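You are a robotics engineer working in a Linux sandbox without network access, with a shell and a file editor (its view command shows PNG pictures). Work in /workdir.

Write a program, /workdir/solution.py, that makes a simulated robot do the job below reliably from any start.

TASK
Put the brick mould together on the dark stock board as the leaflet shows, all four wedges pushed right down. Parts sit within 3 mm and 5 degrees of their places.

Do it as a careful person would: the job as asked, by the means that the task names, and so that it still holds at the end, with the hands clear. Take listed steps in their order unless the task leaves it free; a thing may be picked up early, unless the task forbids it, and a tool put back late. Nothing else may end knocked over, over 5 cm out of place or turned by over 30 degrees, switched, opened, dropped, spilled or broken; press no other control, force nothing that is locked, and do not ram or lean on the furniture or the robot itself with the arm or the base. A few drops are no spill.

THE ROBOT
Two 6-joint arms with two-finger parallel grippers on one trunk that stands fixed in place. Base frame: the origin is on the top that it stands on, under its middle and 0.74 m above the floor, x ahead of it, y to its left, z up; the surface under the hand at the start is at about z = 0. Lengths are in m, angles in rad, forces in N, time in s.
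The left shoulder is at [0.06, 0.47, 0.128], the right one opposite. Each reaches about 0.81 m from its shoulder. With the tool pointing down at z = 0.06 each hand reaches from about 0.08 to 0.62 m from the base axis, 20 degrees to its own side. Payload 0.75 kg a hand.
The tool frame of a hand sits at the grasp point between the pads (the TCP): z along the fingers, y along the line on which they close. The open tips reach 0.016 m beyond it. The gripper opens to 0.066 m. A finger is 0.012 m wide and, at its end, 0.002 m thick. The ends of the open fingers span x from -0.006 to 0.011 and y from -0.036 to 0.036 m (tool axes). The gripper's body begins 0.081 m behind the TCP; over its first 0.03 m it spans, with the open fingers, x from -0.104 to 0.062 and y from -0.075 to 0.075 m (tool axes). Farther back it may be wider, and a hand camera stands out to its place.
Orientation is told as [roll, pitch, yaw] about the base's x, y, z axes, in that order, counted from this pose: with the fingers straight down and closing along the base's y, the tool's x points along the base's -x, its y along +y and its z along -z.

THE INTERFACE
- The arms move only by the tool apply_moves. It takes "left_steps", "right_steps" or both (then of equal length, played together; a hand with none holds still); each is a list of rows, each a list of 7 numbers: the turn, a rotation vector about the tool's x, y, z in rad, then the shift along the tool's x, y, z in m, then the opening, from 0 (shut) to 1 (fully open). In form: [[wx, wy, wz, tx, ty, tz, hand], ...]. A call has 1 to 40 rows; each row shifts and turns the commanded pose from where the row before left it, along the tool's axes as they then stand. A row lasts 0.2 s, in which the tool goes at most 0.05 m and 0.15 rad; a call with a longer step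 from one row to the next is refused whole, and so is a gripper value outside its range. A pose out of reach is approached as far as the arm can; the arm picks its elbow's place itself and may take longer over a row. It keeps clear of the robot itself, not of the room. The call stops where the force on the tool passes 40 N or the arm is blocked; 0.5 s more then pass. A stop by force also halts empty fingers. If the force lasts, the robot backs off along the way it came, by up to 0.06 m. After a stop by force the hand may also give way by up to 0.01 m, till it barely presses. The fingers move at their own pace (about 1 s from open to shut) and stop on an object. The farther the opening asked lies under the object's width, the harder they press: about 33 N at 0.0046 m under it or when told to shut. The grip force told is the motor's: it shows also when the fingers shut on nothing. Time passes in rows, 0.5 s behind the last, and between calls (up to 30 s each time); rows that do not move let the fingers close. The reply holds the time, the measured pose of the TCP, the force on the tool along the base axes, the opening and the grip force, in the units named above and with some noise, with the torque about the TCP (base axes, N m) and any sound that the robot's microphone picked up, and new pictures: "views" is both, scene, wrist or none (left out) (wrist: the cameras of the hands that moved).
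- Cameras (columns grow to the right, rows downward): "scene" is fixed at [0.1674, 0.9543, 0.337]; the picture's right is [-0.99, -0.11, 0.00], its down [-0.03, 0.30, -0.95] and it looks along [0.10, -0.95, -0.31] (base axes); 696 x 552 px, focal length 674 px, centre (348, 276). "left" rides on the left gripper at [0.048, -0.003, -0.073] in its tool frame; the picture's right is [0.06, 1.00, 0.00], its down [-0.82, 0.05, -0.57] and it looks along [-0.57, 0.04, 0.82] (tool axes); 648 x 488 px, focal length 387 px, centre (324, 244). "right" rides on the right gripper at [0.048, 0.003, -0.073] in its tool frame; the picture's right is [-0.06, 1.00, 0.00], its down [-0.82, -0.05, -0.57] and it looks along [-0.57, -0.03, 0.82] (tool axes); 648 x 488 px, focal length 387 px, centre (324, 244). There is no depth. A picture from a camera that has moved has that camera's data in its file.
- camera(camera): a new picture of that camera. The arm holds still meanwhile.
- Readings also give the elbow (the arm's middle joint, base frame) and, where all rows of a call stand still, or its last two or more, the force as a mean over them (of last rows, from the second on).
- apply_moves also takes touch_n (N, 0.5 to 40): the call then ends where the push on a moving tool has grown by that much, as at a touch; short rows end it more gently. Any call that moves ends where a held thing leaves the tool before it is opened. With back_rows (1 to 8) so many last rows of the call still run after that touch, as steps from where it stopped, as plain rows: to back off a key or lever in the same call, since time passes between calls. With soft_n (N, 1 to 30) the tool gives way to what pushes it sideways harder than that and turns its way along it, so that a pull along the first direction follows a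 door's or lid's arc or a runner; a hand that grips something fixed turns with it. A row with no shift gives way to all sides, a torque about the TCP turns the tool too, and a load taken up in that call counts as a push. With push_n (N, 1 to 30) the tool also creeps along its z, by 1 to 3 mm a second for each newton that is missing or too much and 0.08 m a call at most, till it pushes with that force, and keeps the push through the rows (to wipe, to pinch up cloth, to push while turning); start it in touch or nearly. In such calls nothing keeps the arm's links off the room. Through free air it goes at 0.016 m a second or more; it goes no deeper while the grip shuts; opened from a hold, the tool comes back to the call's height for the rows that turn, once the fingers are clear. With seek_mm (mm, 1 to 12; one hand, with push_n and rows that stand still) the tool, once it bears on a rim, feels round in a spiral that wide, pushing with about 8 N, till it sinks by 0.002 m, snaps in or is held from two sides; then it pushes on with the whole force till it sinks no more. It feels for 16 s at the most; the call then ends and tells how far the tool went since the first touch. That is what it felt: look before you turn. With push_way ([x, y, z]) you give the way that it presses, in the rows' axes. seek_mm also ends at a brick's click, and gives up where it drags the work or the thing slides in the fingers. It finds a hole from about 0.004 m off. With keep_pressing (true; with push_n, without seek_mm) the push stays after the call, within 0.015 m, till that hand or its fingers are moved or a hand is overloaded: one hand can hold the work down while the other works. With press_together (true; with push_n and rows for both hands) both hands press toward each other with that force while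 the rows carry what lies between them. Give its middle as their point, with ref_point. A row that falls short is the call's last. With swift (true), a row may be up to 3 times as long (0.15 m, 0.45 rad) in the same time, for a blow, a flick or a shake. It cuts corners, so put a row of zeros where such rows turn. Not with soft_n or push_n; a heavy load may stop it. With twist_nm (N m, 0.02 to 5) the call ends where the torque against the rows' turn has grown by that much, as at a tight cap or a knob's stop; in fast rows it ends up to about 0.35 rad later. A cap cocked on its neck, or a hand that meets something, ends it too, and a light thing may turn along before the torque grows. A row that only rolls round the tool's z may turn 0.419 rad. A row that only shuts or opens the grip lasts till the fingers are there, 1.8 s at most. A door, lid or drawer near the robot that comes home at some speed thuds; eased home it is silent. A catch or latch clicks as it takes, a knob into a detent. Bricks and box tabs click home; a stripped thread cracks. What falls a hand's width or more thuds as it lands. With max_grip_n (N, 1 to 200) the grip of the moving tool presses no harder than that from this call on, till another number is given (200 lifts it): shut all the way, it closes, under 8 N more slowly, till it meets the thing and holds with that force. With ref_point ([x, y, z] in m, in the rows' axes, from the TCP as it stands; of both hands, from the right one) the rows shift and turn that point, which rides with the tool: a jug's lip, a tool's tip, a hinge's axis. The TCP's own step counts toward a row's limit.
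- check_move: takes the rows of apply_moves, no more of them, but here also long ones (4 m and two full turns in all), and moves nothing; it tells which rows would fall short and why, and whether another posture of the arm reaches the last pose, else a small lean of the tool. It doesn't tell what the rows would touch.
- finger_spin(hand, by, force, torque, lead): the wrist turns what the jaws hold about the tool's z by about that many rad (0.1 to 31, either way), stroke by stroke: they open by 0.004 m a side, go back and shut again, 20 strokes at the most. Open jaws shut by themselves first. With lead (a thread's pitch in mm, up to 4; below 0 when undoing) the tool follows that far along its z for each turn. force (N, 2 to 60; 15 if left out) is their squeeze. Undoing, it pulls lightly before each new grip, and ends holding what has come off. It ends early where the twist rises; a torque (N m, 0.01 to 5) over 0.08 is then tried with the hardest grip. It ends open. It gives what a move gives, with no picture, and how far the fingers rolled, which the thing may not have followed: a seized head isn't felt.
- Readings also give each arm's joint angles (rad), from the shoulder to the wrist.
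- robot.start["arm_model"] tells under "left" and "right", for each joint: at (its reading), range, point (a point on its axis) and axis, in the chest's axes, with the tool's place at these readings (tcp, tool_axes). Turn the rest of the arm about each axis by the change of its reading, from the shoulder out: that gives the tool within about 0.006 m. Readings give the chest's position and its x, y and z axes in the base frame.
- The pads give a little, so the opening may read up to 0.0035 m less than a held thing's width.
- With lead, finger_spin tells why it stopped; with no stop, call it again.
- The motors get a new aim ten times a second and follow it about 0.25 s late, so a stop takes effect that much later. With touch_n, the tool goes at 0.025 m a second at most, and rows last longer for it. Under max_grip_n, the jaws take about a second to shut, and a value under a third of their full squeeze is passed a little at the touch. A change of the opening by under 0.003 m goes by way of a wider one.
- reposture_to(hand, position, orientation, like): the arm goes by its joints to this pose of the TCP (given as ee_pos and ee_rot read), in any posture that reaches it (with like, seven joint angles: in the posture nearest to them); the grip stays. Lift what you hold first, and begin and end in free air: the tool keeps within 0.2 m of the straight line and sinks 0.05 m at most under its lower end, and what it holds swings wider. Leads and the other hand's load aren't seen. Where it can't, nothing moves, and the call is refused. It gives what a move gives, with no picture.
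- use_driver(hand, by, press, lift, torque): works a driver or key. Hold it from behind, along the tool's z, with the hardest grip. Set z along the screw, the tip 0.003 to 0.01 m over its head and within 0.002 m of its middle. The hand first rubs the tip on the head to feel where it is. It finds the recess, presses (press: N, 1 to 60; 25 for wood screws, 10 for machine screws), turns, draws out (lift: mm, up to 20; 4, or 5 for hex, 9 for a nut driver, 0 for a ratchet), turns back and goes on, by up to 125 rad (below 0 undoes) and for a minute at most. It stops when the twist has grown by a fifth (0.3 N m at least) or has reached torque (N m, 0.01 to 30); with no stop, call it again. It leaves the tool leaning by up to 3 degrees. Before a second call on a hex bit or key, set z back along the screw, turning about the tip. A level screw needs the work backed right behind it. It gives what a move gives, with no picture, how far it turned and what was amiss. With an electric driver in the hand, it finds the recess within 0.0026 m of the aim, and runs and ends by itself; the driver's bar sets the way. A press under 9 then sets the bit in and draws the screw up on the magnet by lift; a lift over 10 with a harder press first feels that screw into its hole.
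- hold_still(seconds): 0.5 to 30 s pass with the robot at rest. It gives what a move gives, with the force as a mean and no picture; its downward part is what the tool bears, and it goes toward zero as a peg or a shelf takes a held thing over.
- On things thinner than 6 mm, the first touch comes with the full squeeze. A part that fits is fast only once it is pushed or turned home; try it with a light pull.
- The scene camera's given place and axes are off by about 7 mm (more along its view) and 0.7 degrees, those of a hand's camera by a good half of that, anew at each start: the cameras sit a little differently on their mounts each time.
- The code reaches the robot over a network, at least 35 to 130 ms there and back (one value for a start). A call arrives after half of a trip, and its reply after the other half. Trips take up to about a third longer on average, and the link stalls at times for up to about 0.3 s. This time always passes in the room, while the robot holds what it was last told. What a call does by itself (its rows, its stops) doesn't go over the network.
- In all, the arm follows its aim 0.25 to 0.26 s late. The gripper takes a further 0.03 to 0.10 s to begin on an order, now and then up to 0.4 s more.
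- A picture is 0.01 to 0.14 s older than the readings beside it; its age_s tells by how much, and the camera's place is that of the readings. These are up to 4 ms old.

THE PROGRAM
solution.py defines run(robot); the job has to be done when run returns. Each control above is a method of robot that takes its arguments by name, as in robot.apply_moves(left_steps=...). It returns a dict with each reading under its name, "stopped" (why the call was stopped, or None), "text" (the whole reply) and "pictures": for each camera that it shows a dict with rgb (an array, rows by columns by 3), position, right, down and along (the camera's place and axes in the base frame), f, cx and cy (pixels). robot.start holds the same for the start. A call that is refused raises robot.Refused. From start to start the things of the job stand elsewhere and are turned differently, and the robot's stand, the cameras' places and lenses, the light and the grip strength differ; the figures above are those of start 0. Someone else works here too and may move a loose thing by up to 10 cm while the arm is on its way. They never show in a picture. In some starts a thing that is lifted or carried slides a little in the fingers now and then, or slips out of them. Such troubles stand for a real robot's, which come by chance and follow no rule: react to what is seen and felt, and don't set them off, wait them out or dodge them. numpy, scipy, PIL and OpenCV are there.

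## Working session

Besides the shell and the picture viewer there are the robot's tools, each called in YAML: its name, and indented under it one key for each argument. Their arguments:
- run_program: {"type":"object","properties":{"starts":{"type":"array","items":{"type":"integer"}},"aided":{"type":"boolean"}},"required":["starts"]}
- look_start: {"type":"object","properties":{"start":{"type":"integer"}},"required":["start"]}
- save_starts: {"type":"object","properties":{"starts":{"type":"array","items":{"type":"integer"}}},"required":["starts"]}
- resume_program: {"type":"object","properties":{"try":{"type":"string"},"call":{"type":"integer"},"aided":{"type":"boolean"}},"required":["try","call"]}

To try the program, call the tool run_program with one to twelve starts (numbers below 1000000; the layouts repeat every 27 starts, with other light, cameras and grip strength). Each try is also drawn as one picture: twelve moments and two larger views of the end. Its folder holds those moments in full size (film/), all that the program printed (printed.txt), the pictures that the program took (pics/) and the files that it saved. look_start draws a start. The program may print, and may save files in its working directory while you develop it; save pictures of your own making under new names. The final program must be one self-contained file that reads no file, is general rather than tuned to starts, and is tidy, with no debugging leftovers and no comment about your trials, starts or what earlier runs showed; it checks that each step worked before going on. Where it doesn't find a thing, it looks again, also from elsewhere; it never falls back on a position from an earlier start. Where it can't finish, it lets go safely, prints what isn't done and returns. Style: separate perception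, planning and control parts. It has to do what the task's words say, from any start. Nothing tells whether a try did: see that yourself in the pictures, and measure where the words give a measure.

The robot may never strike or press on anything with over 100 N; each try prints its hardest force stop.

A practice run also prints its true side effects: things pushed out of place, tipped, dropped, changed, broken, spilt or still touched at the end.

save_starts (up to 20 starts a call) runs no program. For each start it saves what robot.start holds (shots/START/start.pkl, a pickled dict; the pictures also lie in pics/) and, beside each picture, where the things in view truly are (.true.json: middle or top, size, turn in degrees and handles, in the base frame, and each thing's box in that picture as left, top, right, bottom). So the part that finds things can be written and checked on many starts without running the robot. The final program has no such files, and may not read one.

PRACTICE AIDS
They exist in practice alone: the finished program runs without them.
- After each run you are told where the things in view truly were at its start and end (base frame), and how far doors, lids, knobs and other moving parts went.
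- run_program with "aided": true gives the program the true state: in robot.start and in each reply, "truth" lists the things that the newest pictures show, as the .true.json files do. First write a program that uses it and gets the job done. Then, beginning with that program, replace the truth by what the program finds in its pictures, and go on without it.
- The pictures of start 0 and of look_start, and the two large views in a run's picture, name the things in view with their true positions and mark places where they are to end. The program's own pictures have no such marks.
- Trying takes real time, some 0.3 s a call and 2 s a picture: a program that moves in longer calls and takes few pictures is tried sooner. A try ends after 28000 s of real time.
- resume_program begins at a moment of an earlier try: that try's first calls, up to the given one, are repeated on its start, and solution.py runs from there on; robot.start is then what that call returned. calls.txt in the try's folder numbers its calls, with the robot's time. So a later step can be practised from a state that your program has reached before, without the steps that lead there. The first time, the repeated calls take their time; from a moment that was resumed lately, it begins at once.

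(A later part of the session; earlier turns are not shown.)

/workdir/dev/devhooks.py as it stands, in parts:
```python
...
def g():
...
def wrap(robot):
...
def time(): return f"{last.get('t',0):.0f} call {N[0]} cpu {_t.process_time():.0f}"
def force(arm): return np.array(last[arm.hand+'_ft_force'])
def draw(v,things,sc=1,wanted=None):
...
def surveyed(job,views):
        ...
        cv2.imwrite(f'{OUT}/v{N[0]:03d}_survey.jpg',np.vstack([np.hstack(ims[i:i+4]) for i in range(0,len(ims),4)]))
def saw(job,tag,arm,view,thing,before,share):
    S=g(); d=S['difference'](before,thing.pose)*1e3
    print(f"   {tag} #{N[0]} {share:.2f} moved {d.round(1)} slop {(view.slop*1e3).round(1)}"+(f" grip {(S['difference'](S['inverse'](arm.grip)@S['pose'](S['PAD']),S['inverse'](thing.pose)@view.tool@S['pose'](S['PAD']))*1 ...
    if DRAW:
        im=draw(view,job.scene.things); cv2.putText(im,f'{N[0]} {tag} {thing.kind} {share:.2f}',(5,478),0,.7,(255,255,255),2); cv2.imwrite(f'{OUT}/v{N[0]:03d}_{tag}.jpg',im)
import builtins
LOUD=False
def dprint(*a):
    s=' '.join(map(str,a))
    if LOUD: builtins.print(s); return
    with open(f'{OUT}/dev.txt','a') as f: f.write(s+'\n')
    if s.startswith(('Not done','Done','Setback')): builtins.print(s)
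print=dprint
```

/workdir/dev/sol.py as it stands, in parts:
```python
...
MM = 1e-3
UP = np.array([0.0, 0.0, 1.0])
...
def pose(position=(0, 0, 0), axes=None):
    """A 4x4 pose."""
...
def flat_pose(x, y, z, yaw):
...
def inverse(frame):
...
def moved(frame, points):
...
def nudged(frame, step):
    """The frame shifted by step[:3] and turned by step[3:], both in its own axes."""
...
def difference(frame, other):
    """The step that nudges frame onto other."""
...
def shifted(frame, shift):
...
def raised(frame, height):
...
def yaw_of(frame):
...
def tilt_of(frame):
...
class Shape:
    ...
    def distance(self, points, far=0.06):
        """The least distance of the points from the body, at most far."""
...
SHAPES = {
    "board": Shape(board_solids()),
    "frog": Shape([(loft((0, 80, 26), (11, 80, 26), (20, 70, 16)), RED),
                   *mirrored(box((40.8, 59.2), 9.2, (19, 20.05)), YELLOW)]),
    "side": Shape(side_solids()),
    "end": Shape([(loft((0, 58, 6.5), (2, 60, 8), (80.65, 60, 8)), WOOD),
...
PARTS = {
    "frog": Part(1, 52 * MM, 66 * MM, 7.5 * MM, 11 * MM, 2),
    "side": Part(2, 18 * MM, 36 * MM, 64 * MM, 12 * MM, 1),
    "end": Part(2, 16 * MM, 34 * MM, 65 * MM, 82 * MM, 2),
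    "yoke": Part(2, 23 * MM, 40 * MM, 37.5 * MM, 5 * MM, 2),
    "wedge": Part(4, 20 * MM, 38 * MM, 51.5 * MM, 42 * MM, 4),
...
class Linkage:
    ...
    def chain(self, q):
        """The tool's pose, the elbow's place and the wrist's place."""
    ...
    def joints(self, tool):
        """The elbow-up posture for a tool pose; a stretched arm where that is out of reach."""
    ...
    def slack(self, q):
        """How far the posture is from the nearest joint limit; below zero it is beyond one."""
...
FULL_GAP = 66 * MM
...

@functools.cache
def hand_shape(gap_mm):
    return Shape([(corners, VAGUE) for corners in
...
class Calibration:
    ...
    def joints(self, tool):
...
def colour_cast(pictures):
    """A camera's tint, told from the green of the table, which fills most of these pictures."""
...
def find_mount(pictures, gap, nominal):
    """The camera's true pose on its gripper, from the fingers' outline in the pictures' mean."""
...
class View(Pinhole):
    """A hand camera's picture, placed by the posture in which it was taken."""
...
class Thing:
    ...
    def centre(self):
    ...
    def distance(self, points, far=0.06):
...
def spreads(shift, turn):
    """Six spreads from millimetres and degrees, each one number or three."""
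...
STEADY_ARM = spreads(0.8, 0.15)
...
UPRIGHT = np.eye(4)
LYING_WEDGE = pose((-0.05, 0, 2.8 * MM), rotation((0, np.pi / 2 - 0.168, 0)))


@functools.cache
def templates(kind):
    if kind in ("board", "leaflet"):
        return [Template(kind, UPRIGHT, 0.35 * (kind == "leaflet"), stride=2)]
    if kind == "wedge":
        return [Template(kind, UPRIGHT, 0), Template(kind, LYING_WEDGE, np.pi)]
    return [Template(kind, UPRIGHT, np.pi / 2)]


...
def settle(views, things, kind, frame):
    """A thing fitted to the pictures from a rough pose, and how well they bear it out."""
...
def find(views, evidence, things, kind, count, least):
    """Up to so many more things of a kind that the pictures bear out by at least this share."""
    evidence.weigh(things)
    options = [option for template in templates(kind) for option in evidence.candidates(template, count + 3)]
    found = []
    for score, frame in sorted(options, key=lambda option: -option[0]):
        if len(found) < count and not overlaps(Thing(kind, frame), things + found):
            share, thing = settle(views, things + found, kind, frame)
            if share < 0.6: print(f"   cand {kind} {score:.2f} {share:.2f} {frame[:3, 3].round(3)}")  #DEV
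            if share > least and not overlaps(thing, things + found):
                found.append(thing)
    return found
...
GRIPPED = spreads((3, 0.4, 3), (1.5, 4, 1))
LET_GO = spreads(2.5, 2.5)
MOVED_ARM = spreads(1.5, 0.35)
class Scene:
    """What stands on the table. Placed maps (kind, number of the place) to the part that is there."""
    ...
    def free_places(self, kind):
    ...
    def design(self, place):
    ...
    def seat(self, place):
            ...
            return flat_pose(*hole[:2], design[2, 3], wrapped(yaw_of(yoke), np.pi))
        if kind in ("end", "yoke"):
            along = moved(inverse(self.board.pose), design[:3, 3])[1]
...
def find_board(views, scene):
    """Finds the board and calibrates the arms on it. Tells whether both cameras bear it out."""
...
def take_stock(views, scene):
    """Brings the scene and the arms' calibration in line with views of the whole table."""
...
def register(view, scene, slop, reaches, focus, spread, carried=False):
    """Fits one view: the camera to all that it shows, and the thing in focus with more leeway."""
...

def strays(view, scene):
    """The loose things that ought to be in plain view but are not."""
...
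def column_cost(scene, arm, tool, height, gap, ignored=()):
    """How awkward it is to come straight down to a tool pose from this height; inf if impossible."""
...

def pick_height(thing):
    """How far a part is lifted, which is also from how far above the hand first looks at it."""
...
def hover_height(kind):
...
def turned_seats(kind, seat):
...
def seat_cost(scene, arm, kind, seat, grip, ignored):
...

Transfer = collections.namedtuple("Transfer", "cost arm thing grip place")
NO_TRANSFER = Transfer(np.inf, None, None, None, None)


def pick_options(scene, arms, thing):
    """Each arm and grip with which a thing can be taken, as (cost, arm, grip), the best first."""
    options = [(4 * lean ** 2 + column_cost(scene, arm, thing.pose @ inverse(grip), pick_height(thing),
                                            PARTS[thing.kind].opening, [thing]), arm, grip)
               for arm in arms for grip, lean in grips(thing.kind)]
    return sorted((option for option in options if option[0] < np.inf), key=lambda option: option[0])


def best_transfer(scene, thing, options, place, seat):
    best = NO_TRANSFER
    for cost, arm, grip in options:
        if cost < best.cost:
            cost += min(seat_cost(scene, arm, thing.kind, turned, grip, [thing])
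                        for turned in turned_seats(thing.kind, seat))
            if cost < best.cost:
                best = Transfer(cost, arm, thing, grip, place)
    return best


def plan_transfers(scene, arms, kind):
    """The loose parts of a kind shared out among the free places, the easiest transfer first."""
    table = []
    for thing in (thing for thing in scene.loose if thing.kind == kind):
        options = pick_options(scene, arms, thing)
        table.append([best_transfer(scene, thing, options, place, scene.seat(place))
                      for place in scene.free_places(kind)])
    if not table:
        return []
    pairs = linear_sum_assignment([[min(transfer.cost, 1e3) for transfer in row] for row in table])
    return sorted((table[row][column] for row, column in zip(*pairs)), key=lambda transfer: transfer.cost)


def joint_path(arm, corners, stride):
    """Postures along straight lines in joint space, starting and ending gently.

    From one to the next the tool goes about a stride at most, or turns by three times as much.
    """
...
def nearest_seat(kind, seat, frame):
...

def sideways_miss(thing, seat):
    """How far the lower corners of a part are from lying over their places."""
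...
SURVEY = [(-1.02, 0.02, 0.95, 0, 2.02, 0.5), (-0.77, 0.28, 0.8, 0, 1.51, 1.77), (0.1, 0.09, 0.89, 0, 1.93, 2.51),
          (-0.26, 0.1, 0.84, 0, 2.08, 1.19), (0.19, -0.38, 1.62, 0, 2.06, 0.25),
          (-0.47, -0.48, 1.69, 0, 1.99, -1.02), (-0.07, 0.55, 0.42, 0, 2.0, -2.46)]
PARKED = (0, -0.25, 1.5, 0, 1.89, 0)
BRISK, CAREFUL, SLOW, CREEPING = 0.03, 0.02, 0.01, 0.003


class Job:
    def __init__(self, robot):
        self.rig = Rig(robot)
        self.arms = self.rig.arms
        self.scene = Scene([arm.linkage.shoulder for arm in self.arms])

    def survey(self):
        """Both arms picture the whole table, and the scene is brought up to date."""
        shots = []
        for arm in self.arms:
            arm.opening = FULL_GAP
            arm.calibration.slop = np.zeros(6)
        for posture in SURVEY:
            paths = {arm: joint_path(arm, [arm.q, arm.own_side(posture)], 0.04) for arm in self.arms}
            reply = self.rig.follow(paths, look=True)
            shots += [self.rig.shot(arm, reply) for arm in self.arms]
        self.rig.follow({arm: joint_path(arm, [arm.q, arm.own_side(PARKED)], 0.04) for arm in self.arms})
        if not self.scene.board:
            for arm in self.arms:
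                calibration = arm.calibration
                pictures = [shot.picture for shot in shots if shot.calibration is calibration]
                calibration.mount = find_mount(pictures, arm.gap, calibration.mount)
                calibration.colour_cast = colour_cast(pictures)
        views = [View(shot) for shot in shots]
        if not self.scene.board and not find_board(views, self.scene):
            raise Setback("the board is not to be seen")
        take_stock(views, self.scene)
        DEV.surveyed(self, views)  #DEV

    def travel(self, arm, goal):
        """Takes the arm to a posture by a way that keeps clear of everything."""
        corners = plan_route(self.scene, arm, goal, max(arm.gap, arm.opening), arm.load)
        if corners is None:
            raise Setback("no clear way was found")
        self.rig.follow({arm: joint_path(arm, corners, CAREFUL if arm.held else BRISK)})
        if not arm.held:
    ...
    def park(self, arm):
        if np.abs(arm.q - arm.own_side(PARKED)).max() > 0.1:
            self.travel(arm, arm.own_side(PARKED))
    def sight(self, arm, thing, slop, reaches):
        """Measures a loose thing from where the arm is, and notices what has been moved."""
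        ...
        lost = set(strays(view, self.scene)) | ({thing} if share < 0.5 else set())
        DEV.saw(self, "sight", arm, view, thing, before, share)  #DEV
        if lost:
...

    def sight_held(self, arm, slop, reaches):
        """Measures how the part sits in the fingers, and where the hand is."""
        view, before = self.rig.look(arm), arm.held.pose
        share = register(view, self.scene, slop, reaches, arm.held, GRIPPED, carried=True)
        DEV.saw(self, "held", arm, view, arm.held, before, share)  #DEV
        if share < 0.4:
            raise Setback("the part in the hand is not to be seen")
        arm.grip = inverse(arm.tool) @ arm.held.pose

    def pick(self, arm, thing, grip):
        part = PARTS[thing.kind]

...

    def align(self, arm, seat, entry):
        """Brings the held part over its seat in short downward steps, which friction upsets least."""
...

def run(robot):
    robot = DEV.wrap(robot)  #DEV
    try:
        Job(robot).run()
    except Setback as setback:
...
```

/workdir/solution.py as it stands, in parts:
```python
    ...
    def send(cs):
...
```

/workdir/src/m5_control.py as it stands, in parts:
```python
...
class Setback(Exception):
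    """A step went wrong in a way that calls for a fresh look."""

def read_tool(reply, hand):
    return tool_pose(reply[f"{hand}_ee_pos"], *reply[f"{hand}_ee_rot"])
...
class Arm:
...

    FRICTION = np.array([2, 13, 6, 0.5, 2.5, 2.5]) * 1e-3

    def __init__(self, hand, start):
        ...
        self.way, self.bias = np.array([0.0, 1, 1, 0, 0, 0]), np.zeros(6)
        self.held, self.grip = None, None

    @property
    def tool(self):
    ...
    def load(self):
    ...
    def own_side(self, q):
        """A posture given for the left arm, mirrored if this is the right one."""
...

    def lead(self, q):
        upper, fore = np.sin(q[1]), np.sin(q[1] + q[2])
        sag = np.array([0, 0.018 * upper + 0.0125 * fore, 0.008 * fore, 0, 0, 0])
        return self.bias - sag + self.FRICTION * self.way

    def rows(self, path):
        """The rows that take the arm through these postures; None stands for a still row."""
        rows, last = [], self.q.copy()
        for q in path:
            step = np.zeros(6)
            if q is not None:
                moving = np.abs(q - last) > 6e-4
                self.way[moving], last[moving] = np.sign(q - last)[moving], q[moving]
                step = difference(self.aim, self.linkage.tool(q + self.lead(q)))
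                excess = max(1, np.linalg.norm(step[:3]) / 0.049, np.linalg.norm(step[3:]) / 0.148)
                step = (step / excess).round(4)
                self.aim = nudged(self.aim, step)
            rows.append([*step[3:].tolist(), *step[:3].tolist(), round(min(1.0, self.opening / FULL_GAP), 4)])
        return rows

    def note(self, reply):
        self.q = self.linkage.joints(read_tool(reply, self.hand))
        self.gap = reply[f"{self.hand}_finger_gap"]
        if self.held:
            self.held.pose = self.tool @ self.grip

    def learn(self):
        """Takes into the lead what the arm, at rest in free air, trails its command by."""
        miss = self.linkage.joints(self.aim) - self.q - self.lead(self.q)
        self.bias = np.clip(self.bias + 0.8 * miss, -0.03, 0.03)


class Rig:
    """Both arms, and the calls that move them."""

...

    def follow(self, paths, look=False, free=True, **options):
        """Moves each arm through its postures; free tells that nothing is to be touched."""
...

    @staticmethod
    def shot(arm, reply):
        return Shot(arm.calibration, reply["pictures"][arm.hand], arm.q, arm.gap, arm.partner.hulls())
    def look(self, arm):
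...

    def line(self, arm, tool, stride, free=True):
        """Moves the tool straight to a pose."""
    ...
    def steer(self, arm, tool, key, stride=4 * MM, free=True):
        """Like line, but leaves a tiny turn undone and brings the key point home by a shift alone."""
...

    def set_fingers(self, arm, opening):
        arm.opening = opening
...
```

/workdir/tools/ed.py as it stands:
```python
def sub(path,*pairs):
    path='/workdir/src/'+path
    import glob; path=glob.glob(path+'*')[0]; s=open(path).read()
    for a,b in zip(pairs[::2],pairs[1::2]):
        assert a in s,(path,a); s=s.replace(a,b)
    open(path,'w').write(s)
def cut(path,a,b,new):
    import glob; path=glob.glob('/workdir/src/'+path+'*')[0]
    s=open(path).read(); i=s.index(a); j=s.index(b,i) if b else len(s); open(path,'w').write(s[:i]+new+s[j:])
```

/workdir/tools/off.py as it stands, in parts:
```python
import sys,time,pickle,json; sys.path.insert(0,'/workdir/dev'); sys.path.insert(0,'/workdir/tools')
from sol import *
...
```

```bash
cd /workdir && cat > /tmp/e.py <<'E'
import sys; sys.path.insert(0,'/workdir/tools')
from ed import *
sub('m5','''    FRICTION = np.array([2, 13, 6, 0.5, 2.5, 2.5]) * 1e-3
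''','''    FRICTION = np.array([2.3, 3, 1.5, 2, 2.8, 3.2]) * 1e-3
''','''        self.held, self.grip = None, None
''','''        self.held, self.grip, self.failed_grips = None, None, []
''')
cut('m5','    def lead(self, q):','    def note(self','''    def lead(self, q):
        upper, fore = np.sin(q[1]), np.sin(q[1] + q[2])
        sag = np.array([0, 0.018 * upper + 0.0125 * fore, 0.008 * fore, 0, 0, 0])
        return self.bias - sag + (self.FRICTION + 0.75 * np.abs(sag)) * self.way

    def row(self, q=None):
        """The row that takes the arm to a posture, or holds it still."""
        step = np.zeros(6)
        if q is not None:
            step = difference(self.aim, self.linkage.tool(q + self.lead(q)))
            excess = max(1, np.linalg.norm(step[:3]) / 0.049, np.linalg.norm(step[3:]) / 0.148)
            step = (step / excess).round(4)
            self.aim = nudged(self.aim, step)
        return [*step[3:].tolist(), *step[:3].tolist(), round(min(1.0, self.opening / FULL_GAP), 4)]

    def rows(self, path):
        """The rows that take the arm through these postures; None stands for a still row."""
        rows, last = [], self.q.copy()
        for q in path:
            if q is not None:
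                moving = np.abs(q - last) > 8e-4
                self.way[moving], last[moving] = np.sign(q - last)[moving], q[moving]
            rows.append(self.row(q))
        return rows

    def trembling_rows(self, q):
        """Rows that leave each joint in the middle of its band of friction, by a dying tremor."""
        rows = []
        for swing in np.r_[0, np.repeat(np.linspace(1.6, 0.3, 9) * (-1) ** np.arange(9), 2), 0]:
            self.way = swing * np.array([1.0, 1, -1, 1, 1, 1])
            rows.append(self.row(q))
        return rows

''')
cut('m5','    def learn(self):','class Rig','''    def learn(self, gain):
        """Takes into the lead what the arm, at rest in free air, trails its command by."""
        miss = self.linkage.joints(self.aim) - self.q - self.lead(self.q)
        self.bias = np.clip(self.bias + gain * miss, -0.05, 0.05)


''')
cut('m5','    def follow(self','    @staticmethod\n    def shot','''    def send(self, rows, **options):
        try:
            reply = self.robot.apply_moves(**{f"{arm.hand}_steps": rows[arm] for arm in rows}, **options)
        except self.robot.Refused as refusal:
            for arm in rows:
                arm.aim = arm.linkage.tool(arm.q + arm.lead(arm.q))
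            raise Setback(f"a move was refused: {refusal}") from refusal
        for arm in self.arms:
            arm.note(reply)
            if arm in rows and (reply["stopped"] or "push_n" in options):
                arm.aim, arm.bias = read_tool(reply, arm.hand), np.zeros(6)
        if reply["stopped"]:
            raise Mishap(reply["stopped"])
        return reply

    def follow(self, paths, look=False, free=True):
        """Moves each arm through its postures; free tells that nothing is to be touched."""
        length = max(map(len, paths.values())) + look
        for first in range(0, length, 40):
            last = min(first + 40, length)
            rows = {arm: arm.rows((path + [None] * length)[first:last]) for arm, path in paths.items()}
            reply = self.send(rows, views="wrist" if look and last == length else "none")
        for arm in paths if free else ():
            arm.learn(0.6)
        return reply

''')
sub('m5','''def read_tool(''','''class Mishap(Setback):
    """A setback after which anything may lie anywhere."""


def read_tool(''','''    def set_fingers(''','''    def settle(self, arm, tool):
        """Brings the tool to a pose close by, as exactly as the joints allow."""
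        self.send({arm: arm.trembling_rows(arm.calibration.joints(tool))})
        arm.learn(0.75)

    def set_fingers(''')

# ---------------- planning
cut('m4','Transfer = collections','def joint_path','''Transfer = collections.namedtuple("Transfer", "cost arm thing grip place")
NO_TRANSFER = Transfer(np.inf, None, None, None, None)


def holds(arms, kind):
    """Each arm and grip for a kind of part, as (cost, arm, grip), the likeliest first."""
    return sorted(((4 * lean ** 2 + 1.5 * sum(failed is grip for failed in arm.failed_grips), arm, grip)
                   for grip, lean in grips(kind) for arm in arms), key=lambda hold: hold[0])


def pick_cost(scene, arm, thing, grip, ignored):
    return column_cost(scene, arm, thing.pose @ inverse(grip), pick_height(thing),
                       PARTS[thing.kind].opening, ignored)


def place_cost(scene, arm, place, grip, ignored):
    return min(seat_cost(scene, arm, place[0], seat, grip, ignored)
               for seat in turned_seats(place[0], scene.seat(place)))


def best_transfers(scene, arms, thing, ignored):
    """For each free place, the easiest way to take the thing there."""
    places = scene.free_places(thing.kind)
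    best = [NO_TRANSFER] * len(places)
    for cost, arm, grip in holds(arms, thing.kind):
        if cost + 0.5 < max(transfer.cost for transfer in best):
            cost += pick_cost(scene, arm, thing, grip, ignored)
            for k, place in enumerate(places):
                if cost < best[k].cost:
                    total = cost + place_cost(scene, arm, place, grip, ignored)
                    best[k] = min(best[k], Transfer(total, arm, thing, grip, place), key=lambda t: t.cost)
    return best


def plan_transfer(scene, arms, kind, ignored=()):
    """The easiest transfer once the loose parts of a kind are shared out among the free places."""
    table = [best_transfers(scene, arms, thing, [thing, *ignored]) for thing in scene.loose if thing.kind == kind]
    if not table:
        return NO_TRANSFER
    pairs = linear_sum_assignment([[min(transfer.cost, 1e3) for transfer in row] for row in table])
    return min((table[row][column] for row, column in zip(*pairs)), key=lambda transfer: transfer.cost)


def distance_from_mould(scene, thing):
    return min(Thing(kind, scene.design((kind, number))).distance(thing.outline)
               for kind, part in PARTS.items() for number in range(part.count))


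def free_spots(scene, thing):
    """Poses in which a thing could rest on the table, well clear of all else, the nearest first."""
    rest = min(RESTS[thing.kind], key=lambda rest: -rest[2, :3] @ thing.pose[2, :3])
    others = [other for other in scene.things if other is not thing]
    grid = [np.array((x, y)) for x in np.arange(0.13, 0.56, 0.04) for y in np.arange(-0.6, 0.61, 0.04)]
    for x, y in sorted(grid, key=lambda spot: np.linalg.norm(spot - thing.centre[:2])):
        if min(other.distance(np.array([(x, y, 0.01)])) for other in others) > 0.05:
            for yaw in np.radians(np.arange(0, 360, 30)):
                spot = Thing(thing.kind, flat_pose(x, y, 0, yaw) @ rest)
                if min(other.distance(spot.outline) for other in others) > 0.04:
                    yield spot


def plan_set_down(scene, arm, thing, grip, onward=None):
    """Where an arm can set a thing down, such that one of the onward holds can take it again."""
    def cost_at(spot):
        cost = pick_cost(scene, arm, spot, grip, [thing])
        if onward is None or cost == np.inf:
            return cost
        return cost + next((extra + again for extra, other, hold in onward
                            if (again := pick_cost(scene, other, spot, hold, [thing])) < 4), np.inf)
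    costs = ((cost_at(spot), spot.pose) for spot in free_spots(scene, thing))
    feasible = itertools.islice((option for option in costs if option[0] < np.inf), 6)
    return min(feasible, key=lambda option: option[0], default=(np.inf, None))[1]


def plan_relay(scene, arms, thing):
    """A transfer to a spot on the table from which the thing can be taken to a free place."""
    ignored = [other for other in scene.loose if other.kind in PARTS]
    onward = [(cost + last, arm, grip) for cost, arm, grip in holds(arms, thing.kind)
              if (last := min(place_cost(scene, arm, place, grip, ignored)
                              for place in scene.free_places(thing.kind))) < np.inf]
    takes = [(cost + pick_cost(scene, arm, thing, grip, [thing]) + 4 * (np.pi - tilt_of(thing.pose @ inverse(grip))),
              arm, grip) for cost, arm, grip in holds(arms, thing.kind)]
    for cost, arm, grip in sorted(takes, key=lambda take: take[0])[:4]:
        spot = plan_set_down(scene, arm, thing, grip, onward) if cost < np.inf else None
        if spot is not None:
            return Transfer(cost, arm, thing, grip, spot)
    return NO_TRANSFER


def plan_next(scene, arms, kind):
    """What to move next: what lies in the way of the mould, a part of this kind, or what hinders that."""
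    parts = [thing for thing in scene.loose if thing.kind in PARTS]
    for thing in parts:
        if thing.kind != kind and distance_from_mould(scene, thing) < 0.012:
            if (relay := plan_relay(scene, arms, thing)).arm:
                return relay
    if (transfer := plan_transfer(scene, arms, kind)).arm:
        return transfer
    wanted = [thing for thing in parts if thing.kind == kind]
    hindrances = (other for other in parts
                  if other.kind != kind and plan_transfer(scene, arms, kind, [other]).arm)
    relays = (plan_relay(scene, arms, thing) for thing in itertools.chain(wanted, hindrances))
    return next((relay for relay in relays if relay.arm), NO_TRANSFER)


''')
sub('m3d','''@functools.cache
def templates''','''RESTS = {kind: [UPRIGHT] + [LYING_WEDGE] * (kind == "wedge") for kind in SHAPES}


@functools.cache
def templates''','''-0.168''' if False else 'np.pi / 2 - 0.168, 0)))\n\n\n','np.pi / 2 - 0.168, 0)))\n',
'for score, frame in sorted(options','for _, frame in sorted(options','{score:.2f} ','')
sub('m3e','''        if kind == "wedge":
''','''        if kind == "wedge" and ("yoke", number // 2) in self.placed:
''','''if kind in ("end", "yoke"):''','''if kind in ("end", "yoke") and not self.free_places("side"):''')

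cut('m6','BRISK,','class Job','''BRISK, CAREFUL, SLOW, CREEPING = 0.03, 0.02, 0.01, 0.003
PATIENCE = 14


''')
cut('m6','class Job','    def travel','''class Job:
    def __init__(self, robot):
        self.rig = Rig(robot)
        self.arms = self.rig.arms
        self.scene = Scene([arm.linkage.shoulder for arm in self.arms])
        self.chance = np.random.default_rng(0)
        self.surveys, self.stale, self.transfer = 0, True, NO_TRANSFER

    def survey(self):
        """Both arms picture the whole table, each time from other places."""
        shots = []
        for arm in self.arms:
            self.park(arm)
            arm.opening = FULL_GAP
        for posture in SURVEY:
            change = self.chance.uniform(-1, 1, 6) * (0.05, 0, 0, 0, 0.08, 0.4) * bool(self.surveys)
            paths = {arm: joint_path(arm, [arm.q, arm.own_side(posture + change)], 0.04) for arm in self.arms}
            reply = self.rig.follow(paths, look=True)
            shots += [self.rig.shot(arm, reply) for arm in self.arms]
        self.rig.follow({arm: joint_path(arm, [arm.q, arm.own_side(PARKED)], 0.04) for arm in self.arms})
        self.surveys += 1
        if not self.scene.board:
            for arm in self.arms:
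                calibration = arm.calibration
                pictures = [shot.picture for shot in shots if shot.calibration is calibration]
                calibration.mount = find_mount(pictures, arm.gap, calibration.mount)
                calibration.colour_cast = colour_cast(pictures)
        views = [View(shot) for shot in shots]
        if not self.scene.board and not find_board(views, self.scene):
            raise Setback("the board is not to be seen")
        take_stock(views, self.scene)
        self.stale = False
        DEV.surveyed(self, views)  #DEV

''')
sub('m6','''        if np.abs(arm.q - arm.own_side(PARKED)).max() > 0.1:''','''        if self.scene.board and np.abs(arm.q - arm.own_side(PARKED)).max() > 0.1:''')
cut('m6','    def sight_held','    def pick','''    def sight_held(self, arm, slop, reaches):
        """Measures how the part sits in the fingers, and where the hand is."""
        shot, thing = self.rig.shot(arm, self.rig.follow({arm: []}, look=True, free=False)), arm.held
        before = thing.pose  #DEV
        view = find_in_hand(shot, self.scene, thing, slop, reaches)
        DEV.saw(self, "held", arm, view or View(shot), thing, before)  #DEV
        if not view:
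            raise Mishap(f"the {thing.kind} is not to be seen in the hand")
        arm.grip = inverse(arm.tool) @ thing.pose

''')
sub('m6','before, share)  #DEV','before)  #DEV')
cut('m6','    def align','def run(robot)','''    def align(self, arm, seat, height):
        """Brings the held part to rest at this height over its seat."""
        for attempt in range(4):
            self.rig.settle(arm, raised(seat @ inverse(arm.grip), height))
            miss = sideways_miss(arm.held, seat)
            print(f"   align {attempt} miss {miss * 1e3:.1f} dz {(arm.held.pose[2, 3] - seat[2, 3] - height) * 1e3:.1f}")  #DEV
            if miss < (0.7 + 0.2 * attempt) * MM:
                return

    def wiggle(self, arm, tool):
        """Circles about a pose that presses the held part on whatever it has met."""
        angles = np.arange(1, 17) * np.pi / 4
        radii = 4 * MM * np.sin(np.arange(1, 17) * np.pi / 16)
        path = [arm.calibration.joints(shifted(tool, (r * np.cos(a), r * np.sin(a), 0))) for r, a in zip(radii, angles)]
        self.rig.follow({arm: path}, free=False)

    def lower(self, arm, seat, entry):
        """Lets the held part down into its seat. Tells whether it got there."""
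        key = moved(arm.grip, arm.held.shape.low * UP)
        for height in [*np.arange(entry - 7 * MM, 3 * MM, -0.02), -4 * MM]:
            goal = raised(seat @ inverse(arm.grip), height)
            self.rig.steer(arm, goal, key, CREEPING, free=False)
            for wiggled in (False, True):
                left = arm.held.pose[2, 3] - seat[2, 3]
                print(f"   lower {height * 1e3:.0f} at {left * 1e3:.1f} miss {sideways_miss(arm.held, seat) * 1e3:.1f}", DEV.force(arm))  #DEV
                if left < max(height + 4 * MM, 1.5 * MM):
                    break
                if wiggled:
                    return False
                self.wiggle(arm, raised(goal, left - height - 7 * MM))
        return True

    def let_go(self, arm, rise):
        thing = arm.held
        self.rig.line(arm, arm.tool, SLOW, free=False)
        arm.held = None
        self.rig.set_fingers(arm, min(FULL_GAP, PARTS[thing.kind].width + 0.014))
        self.rig.line(arm, raised(arm.tool, rise), SLOW)

    def put(self, arm, place):
        thing = arm.held
        kind, entry = thing.kind, PARTS[thing.kind].entry
        cost, seat = min(((seat_cost(self.scene, arm, kind, turned, arm.grip, [thing]), turned)
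                          for turned in turned_seats(kind, self.scene.seat(place))), key=lambda option: option[0])
        if cost == np.inf:
            raise Setback(f"the {kind} cannot be put in as it is held")
        self.travel(arm, arm.calibration.joints(raised(seat @ inverse(arm.grip), hover_height(kind))))
        self.sight_held(arm, MOVED_ARM, (12, 8, 4, 3))
        DEV.checkpoint(self)  #DEV
        for _ in range(4):
            seat = nearest_seat(kind, self.scene.seat(place), thing.pose)
            self.rig.line(arm, raised(seat @ inverse(arm.grip), entry + 12 * MM), SLOW)
            self.sight_held(arm, STEADY_ARM, (6, 4, 3))
            seat = nearest_seat(kind, self.scene.seat(place), thing.pose)
            self.align(arm, seat, entry + 8 * MM)
            if self.lower(arm, seat, entry):
                break
        else:
            raise Setback(f"the {kind} will not go in")
        self.let_go(arm, 0.07)
        thing.pose = seat
        view = self.rig.look(arm)
        share = register(view, self.scene, MOVED_ARM, (8, 4, 3), thing, LET_GO)
        DEV.saw(self, "placed", arm, view, thing, seat)  #DEV
        if share < 0.4:
            raise Mishap(f"the {kind} is not to be seen in its place")
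        if not seated(thing, seat):
            raise Setback(f"the {kind} is not right in its place")
        thing.pose = flat_pose(*thing.pose[:2, 3], seat[2, 3], yaw_of(thing.pose))
        self.scene.loose.remove(thing)
        self.scene.placed[place] = thing

    def set_down(self, arm, spot):
        """Puts the held part down on the table in this pose."""
        thing = arm.held
        self.travel(arm, arm.calibration.joints(raised(spot @ inverse(arm.grip), 0.05)))
        self.sight_held(arm, MOVED_ARM, (12, 8, 4, 3))
        for height in (15 * MM, 6 * MM):
            self.rig.line(arm, raised(spot @ inverse(arm.grip), height), 6 * MM)
        self.rig.line(arm, raised(spot @ inverse(arm.grip), -3 * MM), CREEPING, free=False)
        self.let_go(arm, pick_height(thing))
        thing.pose = flat_pose(*thing.pose[:2, 3], 0, 0) @ shifted(spot, spot[:3, 3] * (-1, -1, 0))
        self.sight(arm, thing, MOVED_ARM, (12, 8, 4, 3))

    def recover(self):
        """Brings the hands up into free air, and sets down what they still hold."""
        for arm in self.arms:
            if arm.held and arm.gap < PARTS[arm.held.kind].width - 6 * MM:
                self.scene.loose.remove(arm.held)
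                arm.held, self.stale = None, True
            if not arm.held and not arm.opening:
                self.rig.set_fingers(arm, min(FULL_GAP, arm.gap + 0.014))
            if arm.tool[2, 3] < 0.17:
                self.rig.line(arm, reachable_above(arm, 0.19), SLOW)
        for arm in (arm for arm in self.arms if arm.held):
            spot = plan_set_down(self.scene, arm, arm.held, arm.grip)
            if spot is None:
                raise Setback(f"there is no room to set the {arm.held.kind} down")
            self.set_down(arm, spot)

    def work(self):
        """Does all that is left to do."""
        for kind in PARTS:
            while self.scene.free_places(kind):
                DEV.checkpoint(self)  #DEV
                if self.stale or any(map(self.scene.missing, PARTS)) and self.surveys < 2:
                    self.survey()
                    continue
                _, arm, thing, grip, place = self.transfer = plan_next(self.scene, self.arms, kind)
                if not arm:
                    raise Mishap(f"no {kind} is to be seen within reach")
                DEV.planned(self.transfer)  #DEV
                self.pick(arm, thing, grip)
                if isinstance(place, tuple):
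                    self.put(arm, place)
                else:
                    self.set_down(arm, place)
                self.transfer = NO_TRANSFER
        for arm in self.arms:
            self.park(arm)

    def run(self):
        for attempt in range(PATIENCE):
            try:
                if attempt:
                    self.recover()
                self.work()
                print("Done: the mould is together.")
                return
            except Setback as setback:
                print("Setback:", setback)
                self.stale |= isinstance(setback, Mishap)
                if self.transfer.arm:
                    self.transfer.arm.failed_grips.append(self.transfer.grip)
                self.transfer = NO_TRANSFER
        print("Not done:", ", ".join(kind for kind in PARTS for _ in self.scene.free_places(kind)))


''')
cut('m6','def run(robot)','','''def run(robot):
    return DEV.run(robot)  #DEV
    Job(robot).run()
''')
sub('m3e','''def strays(''','''def find_in_hand(shot, scene, thing, slop, reaches):
    """Fits the held thing, more widely if it has slid. Returns the view if it bears the thing out."""
    expected, best = thing.pose, (0.4, None, thing.pose)
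    for spread, searches in ((GRIPPED, reaches), (SLID, (60, 40, 25, 15, 8, 4, 3))):
        view, thing.pose = View(shot), expected
        share = register(view, scene, slop, searches, thing, spread, carried=True)
        best = max(best, (share, view, thing.pose), key=lambda option: option[0])
        if share > 0.7:
            break
    _, view, thing.pose = best
    if view:
        view.calibration.slop = view.slop
    return view


def strays(''','LET_GO =','SLID = spreads((10, 0.5, 10), (2, 15, 1.5))\nLET_GO =')
sub('m4','''def sideways_miss(''','''def reachable_above(arm, height):
    """The pose straight above the tool that is nearest this height and within reach."""
    tools = [raised(arm.tool, rise) for rise in np.linspace(height - arm.tool[2, 3], 0, 8)]
    return next((tool for tool in tools if arm.linkage.slack(arm.calibration.joints(tool)) > -0.03), arm.tool)


def seated(thing, seat):
    step = difference(seat, thing.pose)
    return sideways_miss(thing, seat) < 4 * MM and abs(step[2]) < 3.5 * MM and np.abs(step[3:]).max() < 0.07


def sideways_miss(''')
E
python3 /tmp/e.py && cat > /tmp/e2.py <<'E'
s=open('/workdir/dev/devhooks.py').read()
i=s.index('def saw('); j=s.index('import builtins')
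s=s[:i]+'''def saw(job,tag,arm,view,thing,before):
    S=g(); d=S['difference'](before,thing.pose)*1e3; share=S['support']([view],job.scene.things,thing)[0]
    print(f"   {tag} #{N[0]} {share:.2f} moved {d.round(1)} slop {(view.slop*1e3).round(1)}"+(f" grip {(S['difference'](S['inverse'](arm.grip)@S['pose'](S['PAD']),S['inverse'](thing.pose)@view.tool@S['pose'](S['PAD']))*1e3).round(1)}" if tag=='held' else ''))
    if DRAW:
        im=draw(view,job.scene.things); cv2.putText(im,f'{N[0]} {tag} {thing.kind} {share:.2f}',(5,478),0,.7,(255,255,255),2); cv2.imwrite(f'{OUT}/v{N[0]:03d}_{tag}.jpg',im)
def planned(p):
    S=g(); print(f"{p.thing.kind} {p.arm.hand} from {p.thing.centre.round(3)} to {p.place if isinstance(p.place,tuple) else p.place[:3,3]} lean {np.degrees(np.pi-S['tilt_of'](p.grip)):.0f} cost {p.cost:.1f} t {time()}")
def make(name): return object.__new__(g()[name])
def maketuple(name,vals): return g()[name](*vals)
def shape(key): return g()['SHAPES'][key]
def nothing(): return None
class P(pickle.Pickler):
    def reducer_override(s,o):
        S=g(); c=type(o); n=c.__name__
        if isinstance(o,(Spy,Replay)): return nothing,()
        if n=='Shape': return shape,([k for k,v in S['SHAPES'].items() if v is o][0],)
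        if S.get(n) is c and n not in ('Rotation',):
            if isinstance(o,tuple): return maketuple,(n,tuple(o))
            return make,(n,),o.__dict__
        return NotImplemented
def checkpoint(job):
    with open(f'{OUT}/ck{N[0]:03d}.pkl','wb') as f: P(f).dump((N[0],job))
def restore(path,robot=None):
    n,job=pickle.load(open(path,'rb')); N[0]=n; job.rig.robot=robot; return job
def run(robot):
    robot=wrap(robot); S=g()
    if robot.start.get('t',0)>1 and os.path.exists('/workdir/dev/resume.py'):
        ns=dict(S,robot=robot,restore=lambda p:restore('/workdir/runs/'+p,robot),print=print); exec(open('/workdir/dev/resume.py').read(),ns)
    else: S['Job'](robot).run()
    print('end',time())
'''+s[j:]
s=s.replace("    if s.startswith(('Not done','Done','Setback')): builtins.print(s)","    if s.startswith(('Not done','Done','Setback')): builtins.print(s,f'[{N[0]}]')")
open('/workdir/dev/devhooks.py','w').write(s)
E
python3 /tmp/e2.py && sed -i 's/^    def line(self, arm, tool, stride, free=True):/&/' src/m5_control.py && grep -n "def look" -A2 src/m5_control.py && python3 tools/build.py dev && python3 -c "
import sys; sys.path.insert(0,'dev'); import sol"
```

```text
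147:    def look(self, arm):
148-        return View(self.shot(arm, self.follow({arm: []}, look=True, free=False)))
149-
1680 lines
```

run_program:
  starts: [1]
  aided: true

```text
start 1: the program ran to its end; ended at 763 s after 298 calls; force stops 0; side effects: none; picture: runs/018_start1/film.png
truly, at the start (base frame, m): frog block middle [0.145, 0.086, 0.01], turned 84.0 degrees; mould side middle [0.37, 0.307, 0.041], turned 1.0 degrees; mould end middle [0.198, 0.353, 0.041], turned -89.0 degrees; steel yoke middle [0.09, 0.235, 0.022], turned 89.0 degrees; wedge middle [0.28, 0.403, 0.031], turned 56.0 degrees; wedge middle [0.351, 0.378, 0.031], turned 23.0 degrees; mould side middle [0.281, -0.171, 0.041], turned -179.0 degrees; mould end middle [0.25, -0.24, 0.041], turned -115.0 degrees; steel yoke middle [0.263, -0.361, 0.022], turned -71.0 degrees; wedge middle [0.492, -0.285, 0.031], turned -143.0 degrees; wedge middle [0.497, -0.237, 0.031], turned -168.0 degrees; wedge holder middle [0.41, 0.395, 0.024], turned -90.0 degrees; wedge holder middle [0.41, -0.255, 0.024], turned -90.0 degrees; leaflet middle [0.622, 0.012, 0.133], turned -86.0 degrees
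truly, at the end (base frame, m): mould side middle [0.394, 0.07, 0.061], turned -90.0 degrees; mould end middle [0.33, 0.192, 0.061], turned 90.0 degrees; steel yoke middle [0.329, 0.228, 0.089], turned 90.0 degrees; wedge middle [0.409, 0.228, 0.092], turned -180.0 degrees; mould side middle [0.267, 0.07, 0.061], turned 90.0 degrees; mould end middle [0.331, -0.053, 0.061], turned 89.0 degrees; steel yoke middle [0.33, -0.088, 0.089], turned 90.0 degrees; wedge middle [0.251, -0.087, 0.092], turned 90.0 degrees; wedge middle [0.409, -0.089, 0.092], turned -90.0 degrees; wedge holder middle [0.41, 0.395, 0.024], turned -90.0 degrees; wedge holder middle [0.41, -0.255, 0.024], turned -90.0 degrees
Done: the mould is together. [298]
```

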